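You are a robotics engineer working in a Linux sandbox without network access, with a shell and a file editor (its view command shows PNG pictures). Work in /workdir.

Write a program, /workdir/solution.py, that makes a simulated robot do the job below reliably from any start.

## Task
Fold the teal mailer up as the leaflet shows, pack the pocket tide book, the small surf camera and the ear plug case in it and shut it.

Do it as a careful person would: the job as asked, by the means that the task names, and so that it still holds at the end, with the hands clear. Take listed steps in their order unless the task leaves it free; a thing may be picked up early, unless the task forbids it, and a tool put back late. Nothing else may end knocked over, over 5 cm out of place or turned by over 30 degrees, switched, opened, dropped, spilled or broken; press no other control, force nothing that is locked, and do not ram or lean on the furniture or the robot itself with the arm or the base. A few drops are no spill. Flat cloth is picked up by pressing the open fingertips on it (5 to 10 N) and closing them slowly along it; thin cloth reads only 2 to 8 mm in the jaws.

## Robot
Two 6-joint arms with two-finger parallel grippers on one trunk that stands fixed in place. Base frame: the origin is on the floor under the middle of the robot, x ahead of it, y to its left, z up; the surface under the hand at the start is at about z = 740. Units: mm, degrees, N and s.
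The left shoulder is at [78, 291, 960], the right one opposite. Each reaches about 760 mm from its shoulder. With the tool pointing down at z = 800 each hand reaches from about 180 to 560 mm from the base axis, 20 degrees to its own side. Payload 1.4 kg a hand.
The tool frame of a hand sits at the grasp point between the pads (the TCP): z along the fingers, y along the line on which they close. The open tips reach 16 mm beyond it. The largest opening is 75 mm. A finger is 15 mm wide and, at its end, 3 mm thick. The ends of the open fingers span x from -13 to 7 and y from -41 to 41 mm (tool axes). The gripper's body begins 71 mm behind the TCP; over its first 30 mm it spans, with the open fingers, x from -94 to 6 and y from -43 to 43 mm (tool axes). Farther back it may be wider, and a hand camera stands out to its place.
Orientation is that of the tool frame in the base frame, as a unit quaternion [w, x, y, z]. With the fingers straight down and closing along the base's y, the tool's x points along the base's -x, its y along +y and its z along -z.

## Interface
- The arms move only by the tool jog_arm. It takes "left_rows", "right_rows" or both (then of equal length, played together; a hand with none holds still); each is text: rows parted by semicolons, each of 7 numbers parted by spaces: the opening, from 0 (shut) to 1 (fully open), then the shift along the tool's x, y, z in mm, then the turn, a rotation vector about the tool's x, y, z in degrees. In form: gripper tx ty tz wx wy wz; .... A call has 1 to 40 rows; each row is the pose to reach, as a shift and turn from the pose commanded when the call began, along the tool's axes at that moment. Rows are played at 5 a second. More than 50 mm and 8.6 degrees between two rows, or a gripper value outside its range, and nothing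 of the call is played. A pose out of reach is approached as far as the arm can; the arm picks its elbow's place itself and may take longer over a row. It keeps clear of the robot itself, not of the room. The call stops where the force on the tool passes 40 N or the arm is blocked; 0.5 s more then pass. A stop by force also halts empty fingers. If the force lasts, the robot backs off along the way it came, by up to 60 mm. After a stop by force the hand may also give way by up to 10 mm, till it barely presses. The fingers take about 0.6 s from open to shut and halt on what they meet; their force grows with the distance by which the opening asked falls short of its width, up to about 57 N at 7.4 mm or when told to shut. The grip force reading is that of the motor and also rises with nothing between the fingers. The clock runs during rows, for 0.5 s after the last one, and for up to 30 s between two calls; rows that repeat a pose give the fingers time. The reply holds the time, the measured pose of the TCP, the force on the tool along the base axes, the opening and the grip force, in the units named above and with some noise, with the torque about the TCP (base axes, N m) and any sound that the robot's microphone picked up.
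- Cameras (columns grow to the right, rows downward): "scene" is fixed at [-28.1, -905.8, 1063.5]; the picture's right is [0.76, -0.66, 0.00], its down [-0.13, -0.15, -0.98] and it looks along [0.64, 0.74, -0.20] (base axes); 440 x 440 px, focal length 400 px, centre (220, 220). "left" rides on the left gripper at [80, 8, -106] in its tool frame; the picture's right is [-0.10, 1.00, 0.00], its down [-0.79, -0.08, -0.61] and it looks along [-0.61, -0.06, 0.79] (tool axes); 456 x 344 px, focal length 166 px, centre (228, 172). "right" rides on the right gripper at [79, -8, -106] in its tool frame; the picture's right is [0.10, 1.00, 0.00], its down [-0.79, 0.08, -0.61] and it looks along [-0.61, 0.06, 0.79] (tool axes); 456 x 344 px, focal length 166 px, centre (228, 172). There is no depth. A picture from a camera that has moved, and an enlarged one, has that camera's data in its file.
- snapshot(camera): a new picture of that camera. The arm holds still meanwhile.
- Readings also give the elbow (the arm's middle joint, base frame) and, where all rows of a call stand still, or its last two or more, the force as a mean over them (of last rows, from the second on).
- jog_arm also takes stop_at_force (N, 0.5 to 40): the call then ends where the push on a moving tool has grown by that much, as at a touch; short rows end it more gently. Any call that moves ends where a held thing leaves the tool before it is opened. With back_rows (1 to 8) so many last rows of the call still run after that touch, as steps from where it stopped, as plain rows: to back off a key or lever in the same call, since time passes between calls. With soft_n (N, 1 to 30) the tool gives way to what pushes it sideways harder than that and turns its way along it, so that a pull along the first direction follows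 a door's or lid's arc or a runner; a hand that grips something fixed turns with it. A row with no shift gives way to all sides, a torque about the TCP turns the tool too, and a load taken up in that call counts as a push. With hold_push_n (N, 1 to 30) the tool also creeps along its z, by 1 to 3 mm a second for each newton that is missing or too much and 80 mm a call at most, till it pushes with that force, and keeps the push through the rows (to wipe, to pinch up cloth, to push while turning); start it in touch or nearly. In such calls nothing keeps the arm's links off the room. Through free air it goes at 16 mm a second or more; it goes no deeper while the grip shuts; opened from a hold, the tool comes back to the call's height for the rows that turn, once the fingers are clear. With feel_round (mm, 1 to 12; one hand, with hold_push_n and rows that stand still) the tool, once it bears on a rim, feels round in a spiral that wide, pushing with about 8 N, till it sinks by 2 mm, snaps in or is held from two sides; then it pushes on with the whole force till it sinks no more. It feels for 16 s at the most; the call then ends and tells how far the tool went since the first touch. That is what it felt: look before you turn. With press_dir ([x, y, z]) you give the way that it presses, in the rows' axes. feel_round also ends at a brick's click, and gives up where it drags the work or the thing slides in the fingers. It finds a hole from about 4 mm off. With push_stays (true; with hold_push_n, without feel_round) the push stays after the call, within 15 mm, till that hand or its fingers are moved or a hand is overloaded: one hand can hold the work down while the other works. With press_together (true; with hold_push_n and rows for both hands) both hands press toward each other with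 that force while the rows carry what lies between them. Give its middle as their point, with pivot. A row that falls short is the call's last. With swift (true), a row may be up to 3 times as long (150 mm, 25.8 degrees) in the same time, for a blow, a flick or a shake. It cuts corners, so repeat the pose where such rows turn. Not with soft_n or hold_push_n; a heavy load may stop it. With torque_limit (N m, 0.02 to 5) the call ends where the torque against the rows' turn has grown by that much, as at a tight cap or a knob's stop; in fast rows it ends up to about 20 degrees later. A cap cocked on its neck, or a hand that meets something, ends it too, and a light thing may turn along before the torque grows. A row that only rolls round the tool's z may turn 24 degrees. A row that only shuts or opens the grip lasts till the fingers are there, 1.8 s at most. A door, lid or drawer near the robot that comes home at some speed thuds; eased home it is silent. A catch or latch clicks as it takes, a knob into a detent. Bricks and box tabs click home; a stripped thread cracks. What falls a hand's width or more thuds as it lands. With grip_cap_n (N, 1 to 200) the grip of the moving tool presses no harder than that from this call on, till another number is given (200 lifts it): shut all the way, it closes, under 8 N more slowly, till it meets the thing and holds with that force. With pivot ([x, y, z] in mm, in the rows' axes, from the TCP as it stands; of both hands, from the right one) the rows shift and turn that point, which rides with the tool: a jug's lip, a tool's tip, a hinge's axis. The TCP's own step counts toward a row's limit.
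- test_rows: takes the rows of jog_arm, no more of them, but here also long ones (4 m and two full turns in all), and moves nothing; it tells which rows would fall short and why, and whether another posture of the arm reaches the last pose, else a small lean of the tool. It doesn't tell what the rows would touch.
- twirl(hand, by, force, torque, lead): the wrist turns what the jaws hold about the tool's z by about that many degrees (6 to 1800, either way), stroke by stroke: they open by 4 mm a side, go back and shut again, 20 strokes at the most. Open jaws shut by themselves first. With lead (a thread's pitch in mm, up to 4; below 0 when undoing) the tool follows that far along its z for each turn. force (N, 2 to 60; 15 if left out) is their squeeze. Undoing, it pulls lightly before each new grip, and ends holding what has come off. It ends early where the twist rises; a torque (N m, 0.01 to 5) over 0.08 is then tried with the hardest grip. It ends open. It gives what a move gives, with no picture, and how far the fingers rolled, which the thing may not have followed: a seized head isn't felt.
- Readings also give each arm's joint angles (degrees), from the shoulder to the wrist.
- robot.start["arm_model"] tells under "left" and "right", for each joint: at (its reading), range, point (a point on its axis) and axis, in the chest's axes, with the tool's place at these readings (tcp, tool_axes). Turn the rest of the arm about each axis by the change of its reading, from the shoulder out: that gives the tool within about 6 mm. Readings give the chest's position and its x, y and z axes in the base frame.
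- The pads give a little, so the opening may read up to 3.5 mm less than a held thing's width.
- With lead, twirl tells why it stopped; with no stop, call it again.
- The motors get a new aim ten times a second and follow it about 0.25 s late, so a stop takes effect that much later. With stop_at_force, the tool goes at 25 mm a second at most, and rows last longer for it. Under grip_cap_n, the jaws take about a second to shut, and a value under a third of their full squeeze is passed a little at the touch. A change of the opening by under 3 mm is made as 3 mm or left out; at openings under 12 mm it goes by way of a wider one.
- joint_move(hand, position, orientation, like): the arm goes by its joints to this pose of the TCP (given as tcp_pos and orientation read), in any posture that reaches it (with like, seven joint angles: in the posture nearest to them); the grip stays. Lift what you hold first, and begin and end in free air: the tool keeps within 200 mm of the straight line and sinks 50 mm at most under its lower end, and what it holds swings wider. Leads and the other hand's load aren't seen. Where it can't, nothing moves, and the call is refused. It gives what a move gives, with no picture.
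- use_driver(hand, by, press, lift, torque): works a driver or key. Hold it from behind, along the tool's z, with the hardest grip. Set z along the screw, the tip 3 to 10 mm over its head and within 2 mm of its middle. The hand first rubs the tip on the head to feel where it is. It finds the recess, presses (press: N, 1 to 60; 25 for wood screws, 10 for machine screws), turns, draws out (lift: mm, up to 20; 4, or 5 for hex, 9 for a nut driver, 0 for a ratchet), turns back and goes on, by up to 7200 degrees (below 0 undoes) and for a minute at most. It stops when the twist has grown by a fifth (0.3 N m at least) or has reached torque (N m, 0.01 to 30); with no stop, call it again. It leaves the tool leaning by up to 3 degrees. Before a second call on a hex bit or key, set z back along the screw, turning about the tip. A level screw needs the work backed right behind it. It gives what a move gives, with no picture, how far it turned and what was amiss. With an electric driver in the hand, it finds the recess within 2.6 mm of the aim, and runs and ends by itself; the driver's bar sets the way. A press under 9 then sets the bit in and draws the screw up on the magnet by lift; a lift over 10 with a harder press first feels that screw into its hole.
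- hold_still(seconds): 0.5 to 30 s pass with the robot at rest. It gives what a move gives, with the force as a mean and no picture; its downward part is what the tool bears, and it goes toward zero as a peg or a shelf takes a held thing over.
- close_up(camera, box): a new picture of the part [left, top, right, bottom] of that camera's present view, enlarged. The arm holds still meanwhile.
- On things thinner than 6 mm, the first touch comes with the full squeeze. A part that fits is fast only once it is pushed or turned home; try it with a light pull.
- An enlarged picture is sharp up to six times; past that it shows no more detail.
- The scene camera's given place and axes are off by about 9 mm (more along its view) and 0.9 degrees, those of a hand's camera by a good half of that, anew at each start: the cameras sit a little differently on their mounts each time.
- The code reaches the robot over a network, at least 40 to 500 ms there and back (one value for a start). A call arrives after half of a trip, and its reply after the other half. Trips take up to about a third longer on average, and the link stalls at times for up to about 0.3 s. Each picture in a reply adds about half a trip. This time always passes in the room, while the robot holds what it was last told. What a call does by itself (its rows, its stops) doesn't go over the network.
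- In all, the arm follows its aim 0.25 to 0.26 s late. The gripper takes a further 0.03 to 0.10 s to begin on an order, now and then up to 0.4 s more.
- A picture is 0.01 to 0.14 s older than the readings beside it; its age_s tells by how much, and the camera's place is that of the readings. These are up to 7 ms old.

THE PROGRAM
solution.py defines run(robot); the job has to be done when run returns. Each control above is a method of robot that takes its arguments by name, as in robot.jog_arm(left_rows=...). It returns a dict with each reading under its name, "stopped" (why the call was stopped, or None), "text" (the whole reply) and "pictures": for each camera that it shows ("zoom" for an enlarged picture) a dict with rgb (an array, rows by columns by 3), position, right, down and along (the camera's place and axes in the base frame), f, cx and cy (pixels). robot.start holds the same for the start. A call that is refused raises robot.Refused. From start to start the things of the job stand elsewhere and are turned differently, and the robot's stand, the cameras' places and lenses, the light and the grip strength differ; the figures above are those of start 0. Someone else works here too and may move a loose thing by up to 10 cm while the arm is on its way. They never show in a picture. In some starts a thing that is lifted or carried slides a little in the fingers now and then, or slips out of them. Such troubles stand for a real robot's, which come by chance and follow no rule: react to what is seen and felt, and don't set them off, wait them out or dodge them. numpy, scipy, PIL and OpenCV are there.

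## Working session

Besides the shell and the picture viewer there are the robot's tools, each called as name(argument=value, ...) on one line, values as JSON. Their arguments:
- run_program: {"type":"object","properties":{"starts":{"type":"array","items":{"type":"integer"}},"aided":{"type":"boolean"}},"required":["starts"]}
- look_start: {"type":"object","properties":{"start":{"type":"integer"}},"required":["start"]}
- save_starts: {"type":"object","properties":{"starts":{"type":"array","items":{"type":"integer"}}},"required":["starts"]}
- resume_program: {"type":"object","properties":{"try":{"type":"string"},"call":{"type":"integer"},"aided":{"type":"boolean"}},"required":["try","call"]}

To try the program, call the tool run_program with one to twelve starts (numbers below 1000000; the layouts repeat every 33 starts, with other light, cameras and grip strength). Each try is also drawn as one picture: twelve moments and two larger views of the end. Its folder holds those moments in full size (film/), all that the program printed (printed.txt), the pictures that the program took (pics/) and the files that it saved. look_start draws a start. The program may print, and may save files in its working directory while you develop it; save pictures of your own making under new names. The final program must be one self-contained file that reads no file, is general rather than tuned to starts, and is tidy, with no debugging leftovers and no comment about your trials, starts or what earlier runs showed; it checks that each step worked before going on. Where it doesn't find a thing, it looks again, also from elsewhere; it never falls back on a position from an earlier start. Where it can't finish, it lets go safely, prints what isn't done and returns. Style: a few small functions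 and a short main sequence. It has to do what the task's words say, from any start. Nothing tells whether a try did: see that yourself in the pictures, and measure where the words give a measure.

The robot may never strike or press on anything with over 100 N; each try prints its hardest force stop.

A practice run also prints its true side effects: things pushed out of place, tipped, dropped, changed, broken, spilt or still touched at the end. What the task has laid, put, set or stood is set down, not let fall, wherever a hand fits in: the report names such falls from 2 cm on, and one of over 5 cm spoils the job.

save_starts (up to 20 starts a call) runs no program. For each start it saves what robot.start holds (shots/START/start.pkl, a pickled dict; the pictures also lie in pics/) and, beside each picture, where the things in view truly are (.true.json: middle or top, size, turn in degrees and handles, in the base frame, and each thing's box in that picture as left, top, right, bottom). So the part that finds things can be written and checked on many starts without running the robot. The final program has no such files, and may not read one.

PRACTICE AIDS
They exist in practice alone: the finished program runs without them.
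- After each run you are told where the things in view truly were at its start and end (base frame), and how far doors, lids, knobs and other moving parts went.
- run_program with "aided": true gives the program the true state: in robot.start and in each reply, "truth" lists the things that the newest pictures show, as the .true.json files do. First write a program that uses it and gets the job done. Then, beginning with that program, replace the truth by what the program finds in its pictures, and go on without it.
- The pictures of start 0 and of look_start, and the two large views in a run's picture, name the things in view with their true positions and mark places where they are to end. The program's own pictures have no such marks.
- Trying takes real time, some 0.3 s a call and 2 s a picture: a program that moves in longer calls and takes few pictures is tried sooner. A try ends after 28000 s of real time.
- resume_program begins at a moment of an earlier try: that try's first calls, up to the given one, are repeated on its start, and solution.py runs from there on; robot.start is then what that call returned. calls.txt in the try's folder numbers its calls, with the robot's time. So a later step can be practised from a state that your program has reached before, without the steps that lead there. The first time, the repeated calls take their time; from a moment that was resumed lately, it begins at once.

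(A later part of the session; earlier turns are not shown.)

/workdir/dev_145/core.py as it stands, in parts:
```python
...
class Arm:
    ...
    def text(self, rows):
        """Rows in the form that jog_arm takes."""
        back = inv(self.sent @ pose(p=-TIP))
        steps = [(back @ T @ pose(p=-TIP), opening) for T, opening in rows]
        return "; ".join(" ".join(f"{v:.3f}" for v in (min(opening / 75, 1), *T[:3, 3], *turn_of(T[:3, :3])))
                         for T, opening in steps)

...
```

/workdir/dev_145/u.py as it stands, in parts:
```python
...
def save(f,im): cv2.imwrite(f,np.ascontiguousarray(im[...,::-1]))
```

View /workdir/runs/145_start525/film.png

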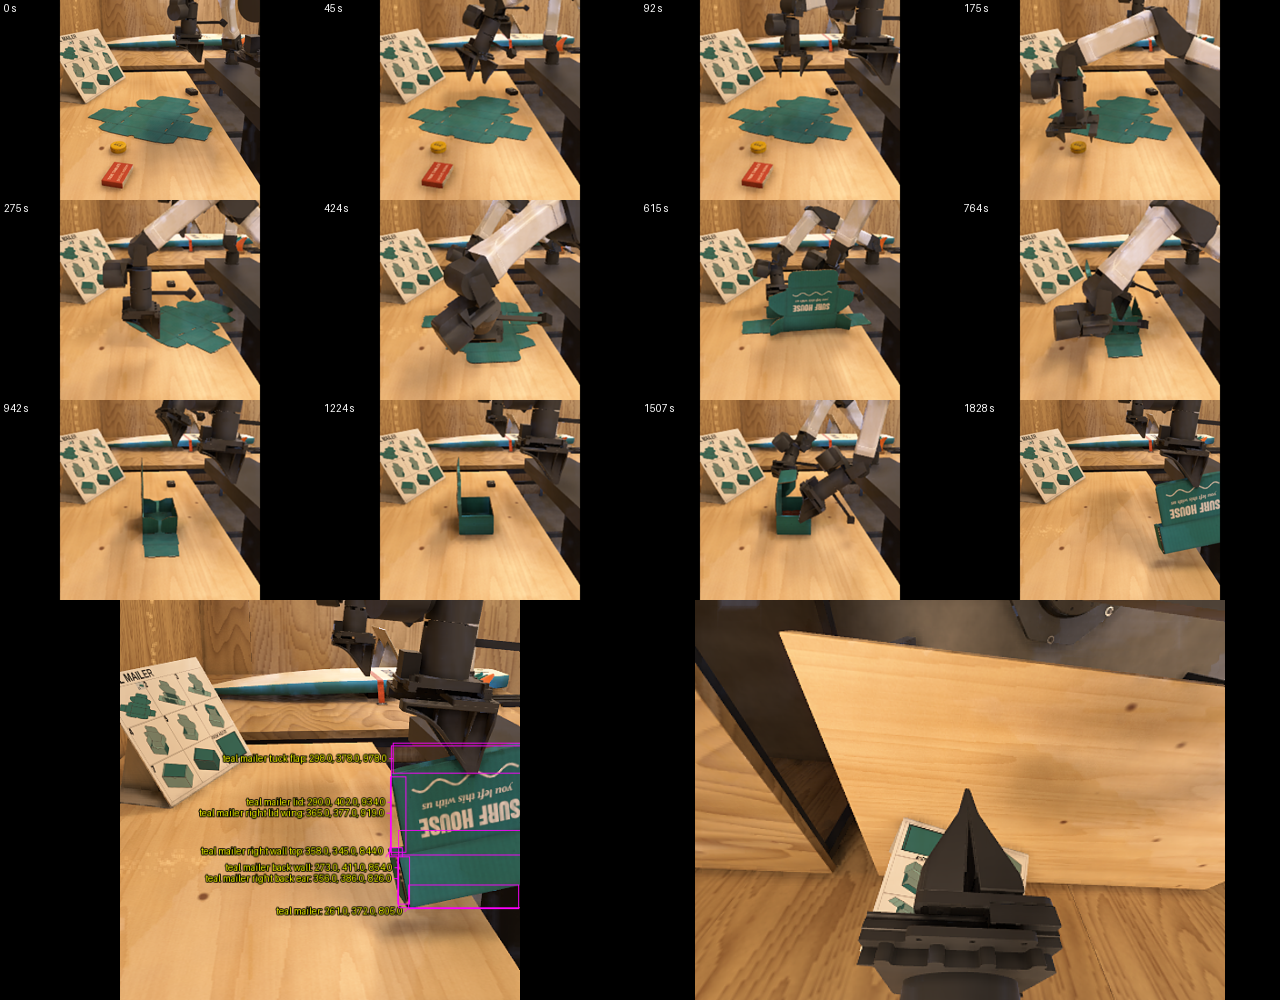

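```bash
cd /workdir; python3 - <<'E'
from PIL import Image, ImageDraw
d='runs/145_start525/pics/'
fs=['884_zoom','889_zoom','932_zoom','936_zoom','942_zoom','946_zoom']
W=Image.new('RGB',(1368,344*2))
for k,f in enumerate(fs):
    im=Image.open(d+f+'.png').convert('RGB').resize((456,344)); ImageDraw.Draw(im).text((3,3),f,fill='yellow'); W.paste(im,(456*(k%3),344*(k//3)))
W.save('v/l525.png')
E
sed -n '/^class Arm/,$p' dev/core.py
```

```text
class Arm:
    """One arm, moved in true coordinates: its calibration, friction and give are allowed for."""

    def __init__(self, robot, name):
        self.robot, self.name, self.side = robot, name, 1 if name == "left" else -1
        self.errors = np.zeros(18)          # joint offsets, base shift and turn, camera turn, hand shift
        self.stated = self.lens = None      # the camera's pose in the frame of the fingers' ends, as told and as found
        self.clicks = 0                     # how many were heard so far
        self.read(robot.start)
        self.sent = self.sensed
        self.aim, self.opening = self.at, self.width
        self.force, self.drag = np.zeros(3), np.zeros(6)
        self.taken_at = None                # where the thing in the jaws was picked up
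        self.bearing = np.zeros(3)          # where on the hand the force acts
        self.stand = None                   # where the leaflet stands

    def read(self, reply):
        w, x, y, z = reply[self.name + "_orientation"]
        self.sensed = pose(Rotation.from_quat([x, y, z, w]).as_matrix(), reply[self.name + "_tcp_pos"]) @ pose(p=TIP)
        self.q = inverse(self.side, self.sensed)
        self.width = reply[self.name + "_grip_width"]
        self.clicks += "".join(re.findall("heard:.*", reply.get("text", ""))).count("click")

    def true_pose(self, q, errors):
        return self.mount(errors) @ forward(self.side, q + errors[:6])[0] @ pose(p=errors[15:])

    def mount(self, errors):
        foot = pose(p=(60, 300 * self.side, 900))
        return foot @ small(errors[6:12]) @ inv(foot)

    @property
    def at(self):
        return self.true_pose(self.q, self.errors)

    def camera(self, q):
        return self.true_pose(q, self.errors) @ pose(turn(self.errors[12:15])) @ self.lens

    def joints(self, T):
        return inverse(self.side, inv(self.mount(self.errors)) @ T @ pose(p=-self.errors[15:])) - self.errors[:6]

    def reaches(self, T, elbow=32):
        """Whether the joints allow the pose, with the hand clear of the robot's body."""
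        q, hull = self.joints(T), apply(T, HULL)
        on_body = (hull[:, 0] < 185) & (hull[:, 2] < 860) & (np.abs(hull[:, 1]) < 470)
        return bool(np.all((q > LOW + 5) & (q < HIGH - 5)) and q[2] > elbow and not on_body.any())

    def within(self, T):
        """The pose, tilted about the fingers' ends as far as the arm needs to get there."""
        across = unit(np.cross(Z, T[:3, 3] - (60, 300 * self.side, 0)))
        for angle in sorted(range(-40, 41, 2), key=abs):
            for axis in (T[:3, 1], across):
                tilted = pose(turn(angle * axis) @ T[:3, :3], T[:3, 3])
                if self.reaches(tilted):
                    return tilted
        raise Trouble(f"the {self.name} hand cannot reach {T[:3, 3].round()}")

    def command(self, T, force, before):
        """The pose to command so that the fingers' ends come to T and push with this force."""
        q = self.joints(T)
        if np.isnan(q).any():
            raise Trouble(f"the {self.name} hand cannot reach {T[:3, 3].round()}")
        self.drag = np.clip(self.drag + np.nan_to_num(q - self.joints(before)) / 0.25, -1, 1)
        tool, points, axes = forward(self.side, q)
        torque = np.cross(axes, apply(tool, self.bearing) - points) @ force / 1000
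        return forward(self.side, q + np.degrees(torque / STIFFNESS) + FRICTION * self.drag)[0]

    def plan(self, way, speed):
        """Commanded poses and openings, row by row, along way points (pose, opening, force)."""
        rows = []
        for point in way:
            T, opening, force = (tuple(point) + (None, None))[:3] if isinstance(point, tuple) else (point, None, None)
            opening = self.opening if opening is None else opening
            force = np.zeros(3) if force is None else np.asarray(force, float)
            T, A, F, before = self.within(T), self.aim, self.force, self.aim
            travel = np.linalg.norm(T[:3, 3] - A[:3, 3] + (force - F) * (2, 2, 1.2))
            twist = np.linalg.norm(turn_of(A[:3, :3].T @ T[:3, :3]))
            strain = twist + 1.4 * np.linalg.norm(force - F)
            count = int(np.ceil(max(travel / (speed / 5), twist / (speed / 12), strain / 5, 1)))
            for k in range(1, count + 1):
                step = between(A, T, k / count)
                rows.append((self.command(step, F + (force - F) * k / count, before), opening))
                before = step
            self.aim, self.opening, self.force = T, opening, force
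        return rows

    def text(self, rows):
        """Rows in the form that jog_arm takes."""
        back = inv(self.sent @ pose(p=-TIP))
        steps = [(back @ T @ pose(p=-TIP), opening) for T, opening in rows]
        return "; ".join(" ".join(f"{v:.3f}" for v in (min(opening / 75, 1), *T[:3, 3], *turn_of(T[:3, :3])))
                         for T, opening in steps)

    def move(self, *way, speed=120, rest=1, **options):
        """Go along way points, each a pose or (pose, opening, force), and rest there for so many rows."""
        return play({self: self.plan(way, speed)}, rest, **options)

    def follow(self, *way, speed=60, limit=3, pushes=1):
        """Push along way points (pose, opening, force) one by one, adding the force that the hand's lag calls for."""
        extra = np.zeros(3)
        for T, opening, force in way:
            for _ in range(pushes):
                self.move((T, opening, force + extra), speed=speed)
                _, points, axes = forward(self.side, self.q)
                levers, lag = np.cross(axes, self.sensed[:3, 3] - points), (self.aim - self.at)[:3, 3]
                extra = extra + 0.6 * np.linalg.solve(levers.T / STIFFNESS @ levers / 1000, lag)
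                extra *= limit / max(np.linalg.norm(extra), limit)
                if lag @ unit(force) < 6:
                    break

    def jump(self, T, settle=1.2):
        """Go through free air, round the leaflet."""
        for point in way_round(self, self.within(T)):
            self.swing(point, settle)

    def swing(self, T, settle):
        """Go by the joints; this also puts the commanded pose beyond doubt."""
        self.force, self.drag = np.zeros(3), np.zeros(6)
        q = self.joints(T)
        sent = forward(self.side, q)[0]
        x, y, z, w = Rotation.from_matrix(sent[:3, :3]).as_quat()
        for _ in range(3):
            stop = self.robot.joint_move(hand=self.name, position=apply(sent, -TIP).tolist(), orientation=[w, x, y, z],
                                         like=np.insert(q, 2, 0).tolist())["stopped"]
            self.sent, self.aim = sent, T
            self.wait(settle)
            if not stop:
                return
            self.give_up_aim()
            if q[2] > 60 or self.at[2, 3] < TABLE + 70:     # else it was the friction of a stretched arm, read as a force
                break
        raise Trouble(stop)

    def wait(self, seconds):
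        reply = self.robot.hold_still(seconds=seconds)
        self.read(reply)
        watch(reply, [self])

    def relax(self):
        """Stop pushing: command the pose that the hand has."""
        self.aim, self.force, self.bearing = self.at, np.zeros(3), np.zeros(3)
        play({self: [(between(self.sent, self.sensed, k / 5), self.opening) for k in range(1, 6)]}, 0)

    def give_up_aim(self):
        """After a stop, the robot's commanded pose is the measured one."""
        self.sent, self.aim, self.force = self.sensed, self.at, np.zeros(3)


def play(plans, rest=1, may_stop=False, **options):
    """Play the planned rows of one or both arms together; a stop is trouble unless it is allowed for."""
    count = max(len(rows) for rows in plans.values()) + rest
    plans = {arm: rows + rows[-1:] * (count - len(rows)) for arm, rows in plans.items()}
    first = next(iter(plans))
    both = (first, first.other)
    for _ in range(20):
        reply = first.robot.jog_arm(**{arm.name + "_rows": arm.text(rows[:40]) for arm, rows in plans.items()}, **options)
        for arm in both:
            arm.read(reply)
        stop = reply["stopped"] or ""
        short = max(map(float, sum(re.findall(r"short by ([\d.]+) mm and ([\d.]+)", reply["text"]), ("0",))))
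        if "left the tool" in stop and first.taken_at is None:      # the card sprang out of the jaws: go on from there
            done = min(int(re.search(r"row (\d+)", stop)[1]), len(plans[first])) - 1
            left = len(plans[first]) - done
            for arm in both:
                rows = plans[arm][done:] if arm in plans else [(arm.sent, arm.opening)] * left
                arm.sent = arm.sensed
                plans[arm] = [(between(arm.sent, rows[0][0], share), rows[0][1]) for share in (0.25, 0.5, 0.75)] + rows
        elif stop or short > 5:
            for arm in both if stop else plans:
                arm.give_up_aim()
            if may_stop:
                watch(reply, list(plans))
                return reply
            raise Trouble(stop or "a hand fell short of its way") from watch(reply, list(plans))
        else:
            for arm, rows in plans.items():
                arm.sent, plans[arm] = rows[:40][-1][0], rows[40:]
        watch(reply, list(plans))
        if not plans[first]:
            return reply
    raise Trouble("a move was stopped again and again")


def both_arms(robot):
    left, right = Arm(robot, "left"), Arm(robot, "right")
    left.other, right.other = right, left
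    return left, right
```

View /workdir/v/l525.png

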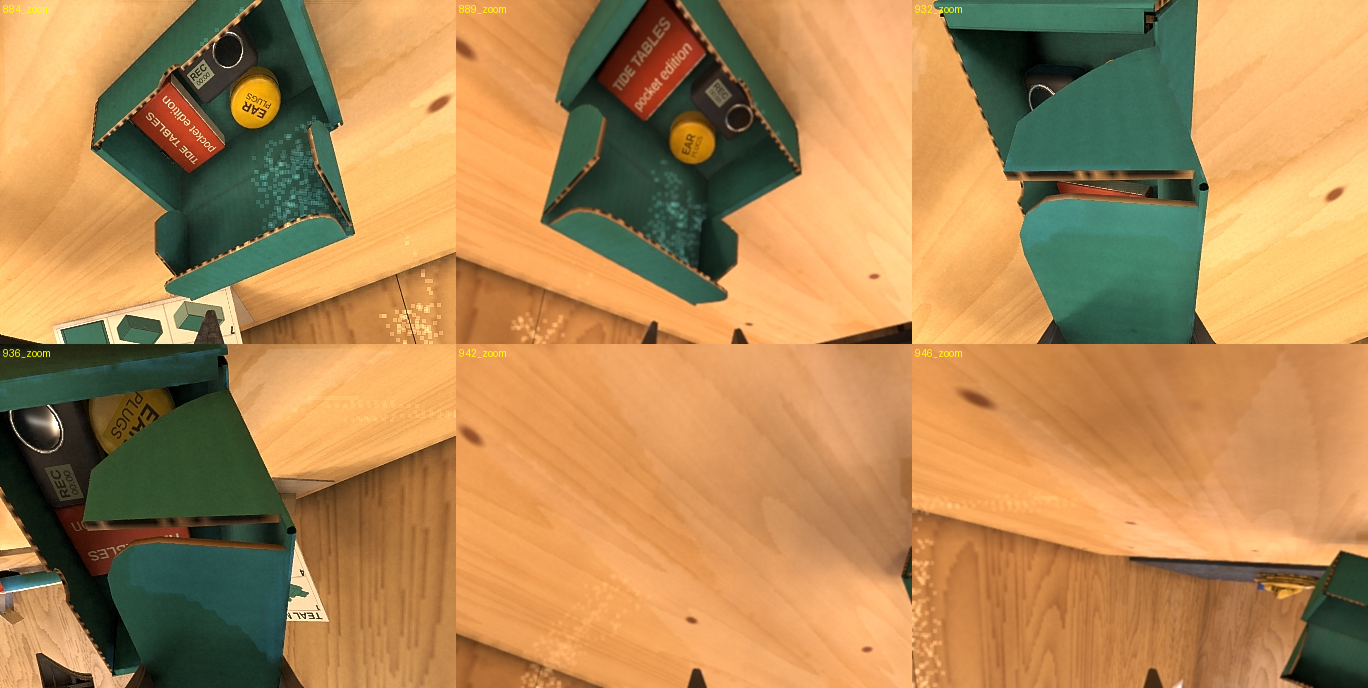

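```bash
cd /workdir/dev
sed -n '100,175p' aid.py; cat rs.sh
```

```text
CONFIG = dict(truth=False, resume=None, until=None)
_VIEWS = []
def keep(view, reply):
    _LAST['reply'] = reply; true_state(reply)
    view.n = len(_VIEWS); cv2.imwrite('v%03d.png' % view.n, (np.nan_to_num(view.rgb)[..., ::-1].clip(1, 255) * ~np.isnan(view.rgb)).astype(np.uint8))
    _VIEWS.append(dict(at=view.at, f=view.f, centre=view.centre, arm=view.arm.name, q=view.q))
def true_mailer():
    t = _LAST['state']; M = _LAST['G'] @ on_table(t['x'], t['y'], t['yaw'])
    return Mailer(0, 0, 0).but({**t, 'x': M[0, 3], 'y': M[1, 3], 'yaw': yaw_of(M)})
def record(**k):
    _LAST.setdefault('records', []).append(k); pickle.dump((_VIEWS, _LAST['records']), open('data.pkl', 'wb'))
def surveyed(job):
    t = _LAST.get('state')
    if t and 'x' in t: _LAST['G'] = job.mailer.frame @ inv(on_table(t['x'], t['y'], t['yaw']))
    _LAST['on'] = True; _LAST['dot'] = '.'
    note('edge', job.edge, 'wood', job.wood, 'spots', *[None if p is None else p - (apply(_LAST['G'], _LAST['things'][ITEM_NAMES[n]]['centre'])[:2] if 'G' in _LAST and ITEM_NAMES[n] in _LAST['things'] else 0) for n, p in job.places.items()])
def compare(job, views, fit):
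    guess, creases = job.mailer.but(job.coming), list(job.coming)
    t = true_mailer() if 'G' in _LAST else None
    record(kind='mailer', views=[v.n for v in views], told=[v.arm.camera(v.q) for v in views], guess=guess.state, before=job.mailer.state, coming=job.coming, creases=creases, fit=fit.state, true=t and t.state)
    if t is None:
        note(' see (%.0f %.0f %.0f)' % (fit['x'], fit['y'], fit['yaw']), *['%s%.0f' % (short(n), fit[n]) for n in creases]); return fit
    note(' see (%.0f %.0f %.0f) err(%.0f %.0f %.0f)' % (t['x'], t['y'], t['yaw'], fit['x'] - t['x'], fit['y'] - t['y'], wrap(fit['yaw'] - t['yaw'])), *['%s%.0f/%.0f' % (short(n), t[n], fit[n]) for n in creases])
    return t if CONFIG['truth'] else fit
def item_truth(job, name, place):
    t = _LAST['things'].get(ITEM_NAMES[name])
    if not t or 'G' not in _LAST: return
    p = apply(_LAST['G'], t['centre']); yaw = t['yaw'] + yaw_of(_LAST['G'])
    if place is None: return note('  in box', apply(inv(Station(true_mailer()).frame), p), t['yaw'], t['tilt'])
    record(kind='item', name=name, views=[len(_VIEWS) - 1], true=vec(*p[:2], yaw), fit=place, wood=job.wood)
    note('  err', place[:2] - p[:2], '%.0f' % (wrap(2 * (place[2] - yaw)) / 2))
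def staged(job, steps):
    """skips to a saved stage on resume, saves the state before each stage, ends early"""
    start = 0
    if CONFIG['resume']:
        d, start = CONFIG['resume']; st = pickle.load(open('/workdir/runs/%s/stage%02d.pkl' % (d, start), 'rb'))
        start += int(d[:3]) < 81 and start > 5
        for a, c in zip(job.arms, st['cal']): a.errors, a.lens, a.stated = c; a.aim = a.at
        job.mailer, job.edge, job.wood, job.places = Mailer(0, 0, 0).but(st['mailer']), st['edge'], st['wood'], st['places']
        job.stand = st.get('stand'); job.arms[1].stand = st.get('now', job.stand); start += int(d[:3]) < 140 and start > 3
        _LAST.update(st['last']); _LAST['reply'] = job.robot.start
        if CONFIG.get('see'): job.see()
    for k, step in enumerate(steps):
        if k < start: continue
        if CONFIG['until'] and step[0].startswith(CONFIG['until']): return
        if k:
            pickle.dump(dict(cal=[(a.errors, a.lens, a.stated) for a in job.arms], mailer=job.mailer.state, edge=job.edge, wood=job.wood, places=job.places, stand=job.stand, now=job.arms[1].stand,
                             last={n: v for n, v in _LAST.items() if n not in ('reply', 'records')}), open('stage%02d.pkl' % k, 'wb'))
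            note('.stage', k, _LAST['reply'].get('time_s', _LAST['t'] + 0.35))
        yield step
#!/bin/sh
# rs.sh RUN -> stage numbers with their call numbers
d=$(ls -d /workdir/runs/$(printf %03d $1)_* | head -1); [ -n "$2" ] && d=$(ls -d /workdir/runs/$(printf %03d $1)_start$2)
python3 - $d <<'P'
import sys,re
d=sys.argv[1]; calls=[(int(l.split()[0]),float(l.split()[1])) for l in open(d+'/calls.txt') if l[0].isdigit()]
out=[]
for l in open(d+'/log.txt'):
    if l.startswith('.stage'):
        k,t=l.split()[1:]; out.append('%s:%d'%(k,min(calls,key=lambda c:abs(c[1]-float(t)))[0]))
print(d.split('/')[-1],*out)
P
```

```bash
cd /workdir/dev; ls; wc -l *.py; cat core.py
```

```text
aid.py
aid0.py
an1.py
an2.py
an3.py
br.sh
cal.pkl
core.py
e1.py
e10.py
e11.py
e12.py
e13.py
e14.py
e15.py
e16.py
e17.py
e18.py
e19.py
e2.py
e20.py
e21.py
e22.py
e23.py
e24.py
e25.py
e26.py
e27.py
e28.py
e3.py
e30.py
e31.py
e32.py
e33.py
e34.py
e35.py
e4.py
e5.py
e6.py
e7.py
e8.py
e9.py
ed.py
edges.json
env.py
env2.py
env3.py
env4.py
env5.py
env6.py
fin.py
fit0.py
fold.py
inside.py
items.py
lay.pkl
lay.py
leaf.py
lf.sh
lg.sh
lib0.py
lid.py
main.py
mk.sh
model.py
off.py
ov.py
p1.py
p2.py
p3.py
p4.py
rs.sh
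sg.sh
sheet.py
side.py
slide.py
sm.py
smoke.py
st.sh
stand.py
survey.py
t1.py
t10.py
t11.py
t12.py
t12b.py
t12c.py
t13.py
t14.py
t14b.py
t14c.py
t15.py
t16.py
t17.py
t18.py
t19.py
t2.py
t20.py
t21.py
t22.py
t23.py
t24.py
t25.py
t26.py
t27.py
t28.py
t29.py
t3.py
t30.py
t31.py
t32.py
t33.py
t34.py
t35.py
t36.py
t37.py
t38.py
t39.py
t4.py
t40.py
t41.py
t42.py
t43.py
t44.py
t45.py
t46.py
t47.py
t5.py
t50.py
t51.py
t52.py
t53.py
t54.py
t55.py
t56.py
t57.py
t58.py
t6.py
t7.py
t8.py
t9.py
u.py
vis.py
x1.py
x2.py
   152 aid.py
    13 aid0.py
    24 an1.py
    18 an2.py
    29 an3.py
   294 core.py
    29 e1.py
    13 e10.py
    36 e11.py
    23 e12.py
    20 e13.py
    27 e14.py
    29 e15.py
    37 e16.py
    13 e17.py
    17 e18.py
    35 e19.py
    18 e2.py
    13 e20.py
    24 e21.py
    18 e22.py
    19 e23.py
    21 e24.py
    11 e25.py
    20 e26.py
    10 e27.py
     4 e28.py
    16 e3.py
    18 e30.py
    22 e31.py
     5 e32.py
     4 e33.py
     5 e34.py
    13 e35.py
    36 e4.py
    23 e5.py
    29 e6.py
    20 e7.py
    24 e8.py
    32 e9.py
     8 ed.py
    89 env.py
    21 env2.py
    43 env3.py
    16 env4.py
     7 env5.py
    26 env6.py
    49 fin.py
    71 fit0.py
   247 fold.py
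    14 inside.py
   155 items.py
    13 lay.py
    51 leaf.py
    74 lib0.py
   115 lid.py
   361 main.py
    89 model.py
    76 off.py
    29 ov.py
    71 p1.py
    39 p2.py
    75 p3.py
   136 p4.py
    13 sheet.py
     9 side.py
    75 slide.py
    29 sm.py
    39 smoke.py
   116 stand.py
    91 survey.py
    12 t1.py
    18 t10.py
    25 t11.py
    16 t12.py
    18 t12b.py
    12 t12c.py
    27 t13.py
    17 t14.py
    23 t14b.py
    10 t14c.py
     8 t15.py
     6 t16.py
    16 t17.py
    13 t18.py
    19 t19.py
    16 t2.py
     6 t20.py
    19 t21.py
    11 t22.py
    10 t23.py
    25 t24.py
     9 t25.py
    13 t26.py
    14 t27.py
    19 t28.py
    29 t29.py
    18 t3.py
    22 t30.py
    26 t31.py
    10 t32.py
    19 t33.py
    15 t34.py
    12 t35.py
     6 t36.py
    19 t37.py
    25 t38.py
     7 t39.py
    10 t4.py
    15 t40.py
    18 t41.py
    13 t42.py
    28 t43.py
    34 t44.py
    25 t45.py
    14 t46.py
    27 t47.py
    11 t5.py
     7 t50.py
    14 t51.py
    20 t52.py
    14 t53.py
    18 t54.py
    12 t55.py
    16 t56.py
    15 t57.py
    16 t58.py
    25 t6.py
     8 t7.py
    15 t8.py
    15 t9.py
    14 u.py
   259 vis.py
     8 x1.py
    11 x2.py
  4733 total
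import copy
import itertools
import re

import numpy as np
import cv2
from scipy.optimize import least_squares
from scipy.spatial.transform import Rotation

TABLE = 740.0
X, Y, Z = np.eye(3)
FLIP = np.diag([-1.0, 1.0, -1.0])
TIP = np.array([2.0, 0.0, 16.0])                      # middle of the fingers' ends, tool frame
LOW = np.array([-148, -88, 2, -88, 2, -118.0])
HIGH = np.array([173, 118, 175, 88, 178, 118.0])
STIFFNESS = np.array([80, 80, 80, 10, 10, 10.0])      # N m / rad
FRICTION = np.array([0.27, 0.95, 0.55, 0.45, 0.6, 0.45])  # degrees by which a moving joint trails
HULL = np.array([(0, 0, 0)] + [(x, y, z) for x in (-96, 4) for y in (-43, 43) for z in (-87, -180)]
                + [(100, y, z) for y in (-25, 25) for z in (-105, -150)])  # corners of the hand and its camera


class Trouble(Exception):
    """A step did not work."""


# ---------------------------------------------------------------- geometry

def vec(*values):
    return np.array(values, float)


def unit(v):
    return v / np.linalg.norm(v)


def turn(rotvec):
    """Rotation matrix of a rotation vector in degrees."""
    return cv2.Rodrigues(np.radians(np.asarray(rotvec, float)))[0]


def turn_of(R):
    return np.degrees(Rotation.from_matrix(R).as_rotvec())


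def pose(R=np.eye(3), p=(0, 0, 0)):
    T = np.eye(4)
    T[:3, :3], T[:3, 3] = R, p
    return T


def small(x):
    """Pose of a shift and a rotation vector."""
    return pose(turn(x[3:6]), x[:3])


def inv(T):
    return pose(T[:3, :3].T, -T[:3, :3].T @ T[:3, 3])


def apply(T, points):
    return np.asarray(points, float) @ T[:3, :3].T + T[:3, 3]


def wrap(degrees):
    return (degrees + 180) % 360 - 180


def on_table(x, y, yaw):
    return pose(turn(yaw * Z), (x, y, TABLE))


def forward(side, q):
    """Pose of the fingers' ends, and the joints' points and axes."""
    R, p = np.eye(3), vec(60, 300 * side, 960)
    points, axes = [], []
    for axis, angle, link in zip((-side * Z, Y, Y, Y, side * X, side * Z), q - vec(0, 0, 90, 90, 90, 0),
                                 ((20, 0, 0), (0, 0, 264), (245, 0, 60), (0, 0, -74), (0, 0, 0), (-44, 0, -166.3))):
        points.append(p)
        axes.append(R @ axis)
        R = R @ turn(axis * angle)
        p = p + R @ link
    return pose(R @ FLIP, p + R @ FLIP @ TIP), np.array(points), np.array(axes)


def inverse(side, T):
    """Joint angles for a pose of the fingers' ends; NaN where it is too far."""
    w = apply(T, -TIP - (44, 0, 166.3)) - (60, 300 * side, 960)
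    swing = np.arctan2(w[1], w[0])
    pitch, tilt, roll = Rotation.from_matrix(turn(-np.degrees(swing) * Z) @ T[:3, :3] @ FLIP).as_euler("YXZ")
    r, z = np.hypot(w[0], w[1]) - 20 + 74 * np.sin(pitch), w[2] + 74 * np.cos(pitch)
    span, upper, fore = np.hypot(r, z), 264, np.hypot(245, 60)
    if not 100 < span < upper + fore:
        return np.full(6, np.nan)
    shoulder = np.arctan2(r, z) - np.arccos((upper ** 2 + span ** 2 - fore ** 2) / (2 * upper * span))
    elbow = np.pi - np.arccos((upper ** 2 + fore ** 2 - span ** 2) / (2 * upper * fore)) + np.arctan2(60, 245)
    return np.degrees([-side * swing, shoulder, elbow, pitch - shoulder - elbow + np.pi,
                       side * tilt + np.pi / 2, side * roll])


def between(A, B, share):
    R = A[:3, :3] @ turn(share * turn_of(A[:3, :3].T @ B[:3, :3]))
    return pose(R, A[:3, 3] + share * (B[:3, 3] - A[:3, 3]))


# ---------------------------------------------------------------- arms

class Arm:
    """One arm, moved in true coordinates: its calibration, friction and give are allowed for."""

    def __init__(self, robot, name):
        self.robot, self.name, self.side = robot, name, 1 if name == "left" else -1
        self.errors = np.zeros(18)          # joint offsets, base shift and turn, camera turn, hand shift
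        self.stated = self.lens = None      # the camera's pose in the frame of the fingers' ends, as told and as found
        self.clicks = 0                     # how many were heard so far
        self.read(robot.start)
        self.sent = self.sensed
        self.aim, self.opening = self.at, self.width
        self.force, self.drag = np.zeros(3), np.zeros(6)
        self.taken_at = None                # where the thing in the jaws was picked up
        self.bearing = np.zeros(3)          # where on the hand the force acts
        self.stand = None                   # where the leaflet stands

    def read(self, reply):
        w, x, y, z = reply[self.name + "_orientation"]
        self.sensed = pose(Rotation.from_quat([x, y, z, w]).as_matrix(), reply[self.name + "_tcp_pos"]) @ pose(p=TIP)
        self.q = inverse(self.side, self.sensed)
        self.width = reply[self.name + "_grip_width"]
        self.clicks += "".join(re.findall("heard:.*", reply.get("text", ""))).count("click")

    def true_pose(self, q, errors):
        return self.mount(errors) @ forward(self.side, q + errors[:6])[0] @ pose(p=errors[15:])

    def mount(self, errors):
        foot = pose(p=(60, 300 * self.side, 900))
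        return foot @ small(errors[6:12]) @ inv(foot)

    @property
    def at(self):
        return self.true_pose(self.q, self.errors)

    def camera(self, q):
        return self.true_pose(q, self.errors) @ pose(turn(self.errors[12:15])) @ self.lens

    def joints(self, T):
        return inverse(self.side, inv(self.mount(self.errors)) @ T @ pose(p=-self.errors[15:])) - self.errors[:6]

    def reaches(self, T, elbow=32):
        """Whether the joints allow the pose, with the hand clear of the robot's body."""
        q, hull = self.joints(T), apply(T, HULL)
        on_body = (hull[:, 0] < 185) & (hull[:, 2] < 860) & (np.abs(hull[:, 1]) < 470)
        return bool(np.all((q > LOW + 5) & (q < HIGH - 5)) and q[2] > elbow and not on_body.any())

    def within(self, T):
        """The pose, tilted about the fingers' ends as far as the arm needs to get there."""
        across = unit(np.cross(Z, T[:3, 3] - (60, 300 * self.side, 0)))
        for angle in sorted(range(-40, 41, 2), key=abs):
            for axis in (T[:3, 1], across):
                tilted = pose(turn(angle * axis) @ T[:3, :3], T[:3, 3])
                if self.reaches(tilted):
                    return tilted
        raise Trouble(f"the {self.name} hand cannot reach {T[:3, 3].round()}")

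    def command(self, T, force, before):
        """The pose to command so that the fingers' ends come to T and push with this force."""
        q = self.joints(T)
        if np.isnan(q).any():
            raise Trouble(f"the {self.name} hand cannot reach {T[:3, 3].round()}")
        self.drag = np.clip(self.drag + np.nan_to_num(q - self.joints(before)) / 0.25, -1, 1)
        tool, points, axes = forward(self.side, q)
        torque = np.cross(axes, apply(tool, self.bearing) - points) @ force / 1000
        return forward(self.side, q + np.degrees(torque / STIFFNESS) + FRICTION * self.drag)[0]

    def plan(self, way, speed):
        """Commanded poses and openings, row by row, along way points (pose, opening, force)."""
        rows = []
        for point in way:
            T, opening, force = (tuple(point) + (None, None))[:3] if isinstance(point, tuple) else (point, None, None)
            opening = self.opening if opening is None else opening
            force = np.zeros(3) if force is None else np.asarray(force, float)
            T, A, F, before = self.within(T), self.aim, self.force, self.aim
            travel = np.linalg.norm(T[:3, 3] - A[:3, 3] + (force - F) * (2, 2, 1.2))
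            twist = np.linalg.norm(turn_of(A[:3, :3].T @ T[:3, :3]))
            strain = twist + 1.4 * np.linalg.norm(force - F)
            count = int(np.ceil(max(travel / (speed / 5), twist / (speed / 12), strain / 5, 1)))
            for k in range(1, count + 1):
                step = between(A, T, k / count)
                rows.append((self.command(step, F + (force - F) * k / count, before), opening))
                before = step
            self.aim, self.opening, self.force = T, opening, force
        return rows

    def text(self, rows):
        """Rows in the form that jog_arm takes."""
        back = inv(self.sent @ pose(p=-TIP))
        steps = [(back @ T @ pose(p=-TIP), opening) for T, opening in rows]
        return "; ".join(" ".join(f"{v:.3f}" for v in (min(opening / 75, 1), *T[:3, 3], *turn_of(T[:3, :3])))
                         for T, opening in steps)

    def move(self, *way, speed=120, rest=1, **options):
        """Go along way points, each a pose or (pose, opening, force), and rest there for so many rows."""
        return play({self: self.plan(way, speed)}, rest, **options)

    def follow(self, *way, speed=60, limit=3, pushes=1):
        """Push along way points (pose, opening, force) one by one, adding the force that the hand's lag calls for."""
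        extra = np.zeros(3)
        for T, opening, force in way:
            for _ in range(pushes):
                self.move((T, opening, force + extra), speed=speed)
                _, points, axes = forward(self.side, self.q)
                levers, lag = np.cross(axes, self.sensed[:3, 3] - points), (self.aim - self.at)[:3, 3]
                extra = extra + 0.6 * np.linalg.solve(levers.T / STIFFNESS @ levers / 1000, lag)
                extra *= limit / max(np.linalg.norm(extra), limit)
                if lag @ unit(force) < 6:
                    break

    def jump(self, T, settle=1.2):
        """Go through free air, round the leaflet."""
        for point in way_round(self, self.within(T)):
            self.swing(point, settle)

    def swing(self, T, settle):
        """Go by the joints; this also puts the commanded pose beyond doubt."""
        self.force, self.drag = np.zeros(3), np.zeros(6)
        q = self.joints(T)
        sent = forward(self.side, q)[0]
        x, y, z, w = Rotation.from_matrix(sent[:3, :3]).as_quat()
        for _ in range(3):
            stop = self.robot.joint_move(hand=self.name, position=apply(sent, -TIP).tolist(), orientation=[w, x, y, z],
                                         like=np.insert(q, 2, 0).tolist())["stopped"]
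            self.sent, self.aim = sent, T
            self.wait(settle)
            if not stop:
                return
            self.give_up_aim()
            if q[2] > 60 or self.at[2, 3] < TABLE + 70:     # else it was the friction of a stretched arm, read as a force
                break
        raise Trouble(stop)

    def wait(self, seconds):
        reply = self.robot.hold_still(seconds=seconds)
        self.read(reply)
        watch(reply, [self])

    def relax(self):
        """Stop pushing: command the pose that the hand has."""
        self.aim, self.force, self.bearing = self.at, np.zeros(3), np.zeros(3)
        play({self: [(between(self.sent, self.sensed, k / 5), self.opening) for k in range(1, 6)]}, 0)

    def give_up_aim(self):
        """After a stop, the robot's commanded pose is the measured one."""
        self.sent, self.aim, self.force = self.sensed, self.at, np.zeros(3)


def play(plans, rest=1, may_stop=False, **options):
    """Play the planned rows of one or both arms together; a stop is trouble unless it is allowed for."""
    count = max(len(rows) for rows in plans.values()) + rest
    plans = {arm: rows + rows[-1:] * (count - len(rows)) for arm, rows in plans.items()}
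    first = next(iter(plans))
    both = (first, first.other)
    for _ in range(20):
        reply = first.robot.jog_arm(**{arm.name + "_rows": arm.text(rows[:40]) for arm, rows in plans.items()}, **options)
        for arm in both:
            arm.read(reply)
        stop = reply["stopped"] or ""
        short = max(map(float, sum(re.findall(r"short by ([\d.]+) mm and ([\d.]+)", reply["text"]), ("0",))))
        if "left the tool" in stop and first.taken_at is None:      # the card sprang out of the jaws: go on from there
            done = min(int(re.search(r"row (\d+)", stop)[1]), len(plans[first])) - 1
            left = len(plans[first]) - done
            for arm in both:
                rows = plans[arm][done:] if arm in plans else [(arm.sent, arm.opening)] * left
                arm.sent = arm.sensed
                plans[arm] = [(between(arm.sent, rows[0][0], share), rows[0][1]) for share in (0.25, 0.5, 0.75)] + rows
        elif stop or short > 5:
            for arm in both if stop else plans:
                arm.give_up_aim()
            if may_stop:
                watch(reply, list(plans))
                return reply
            raise Trouble(stop or "a hand fell short of its way") from watch(reply, list(plans))
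        else:
            for arm, rows in plans.items():
                arm.sent, plans[arm] = rows[:40][-1][0], rows[40:]
        watch(reply, list(plans))
        if not plans[first]:
            return reply
    raise Trouble("a move was stopped again and again")


def both_arms(robot):
    left, right = Arm(robot, "left"), Arm(robot, "right")
    left.other, right.other = right, left
    return left, right
```

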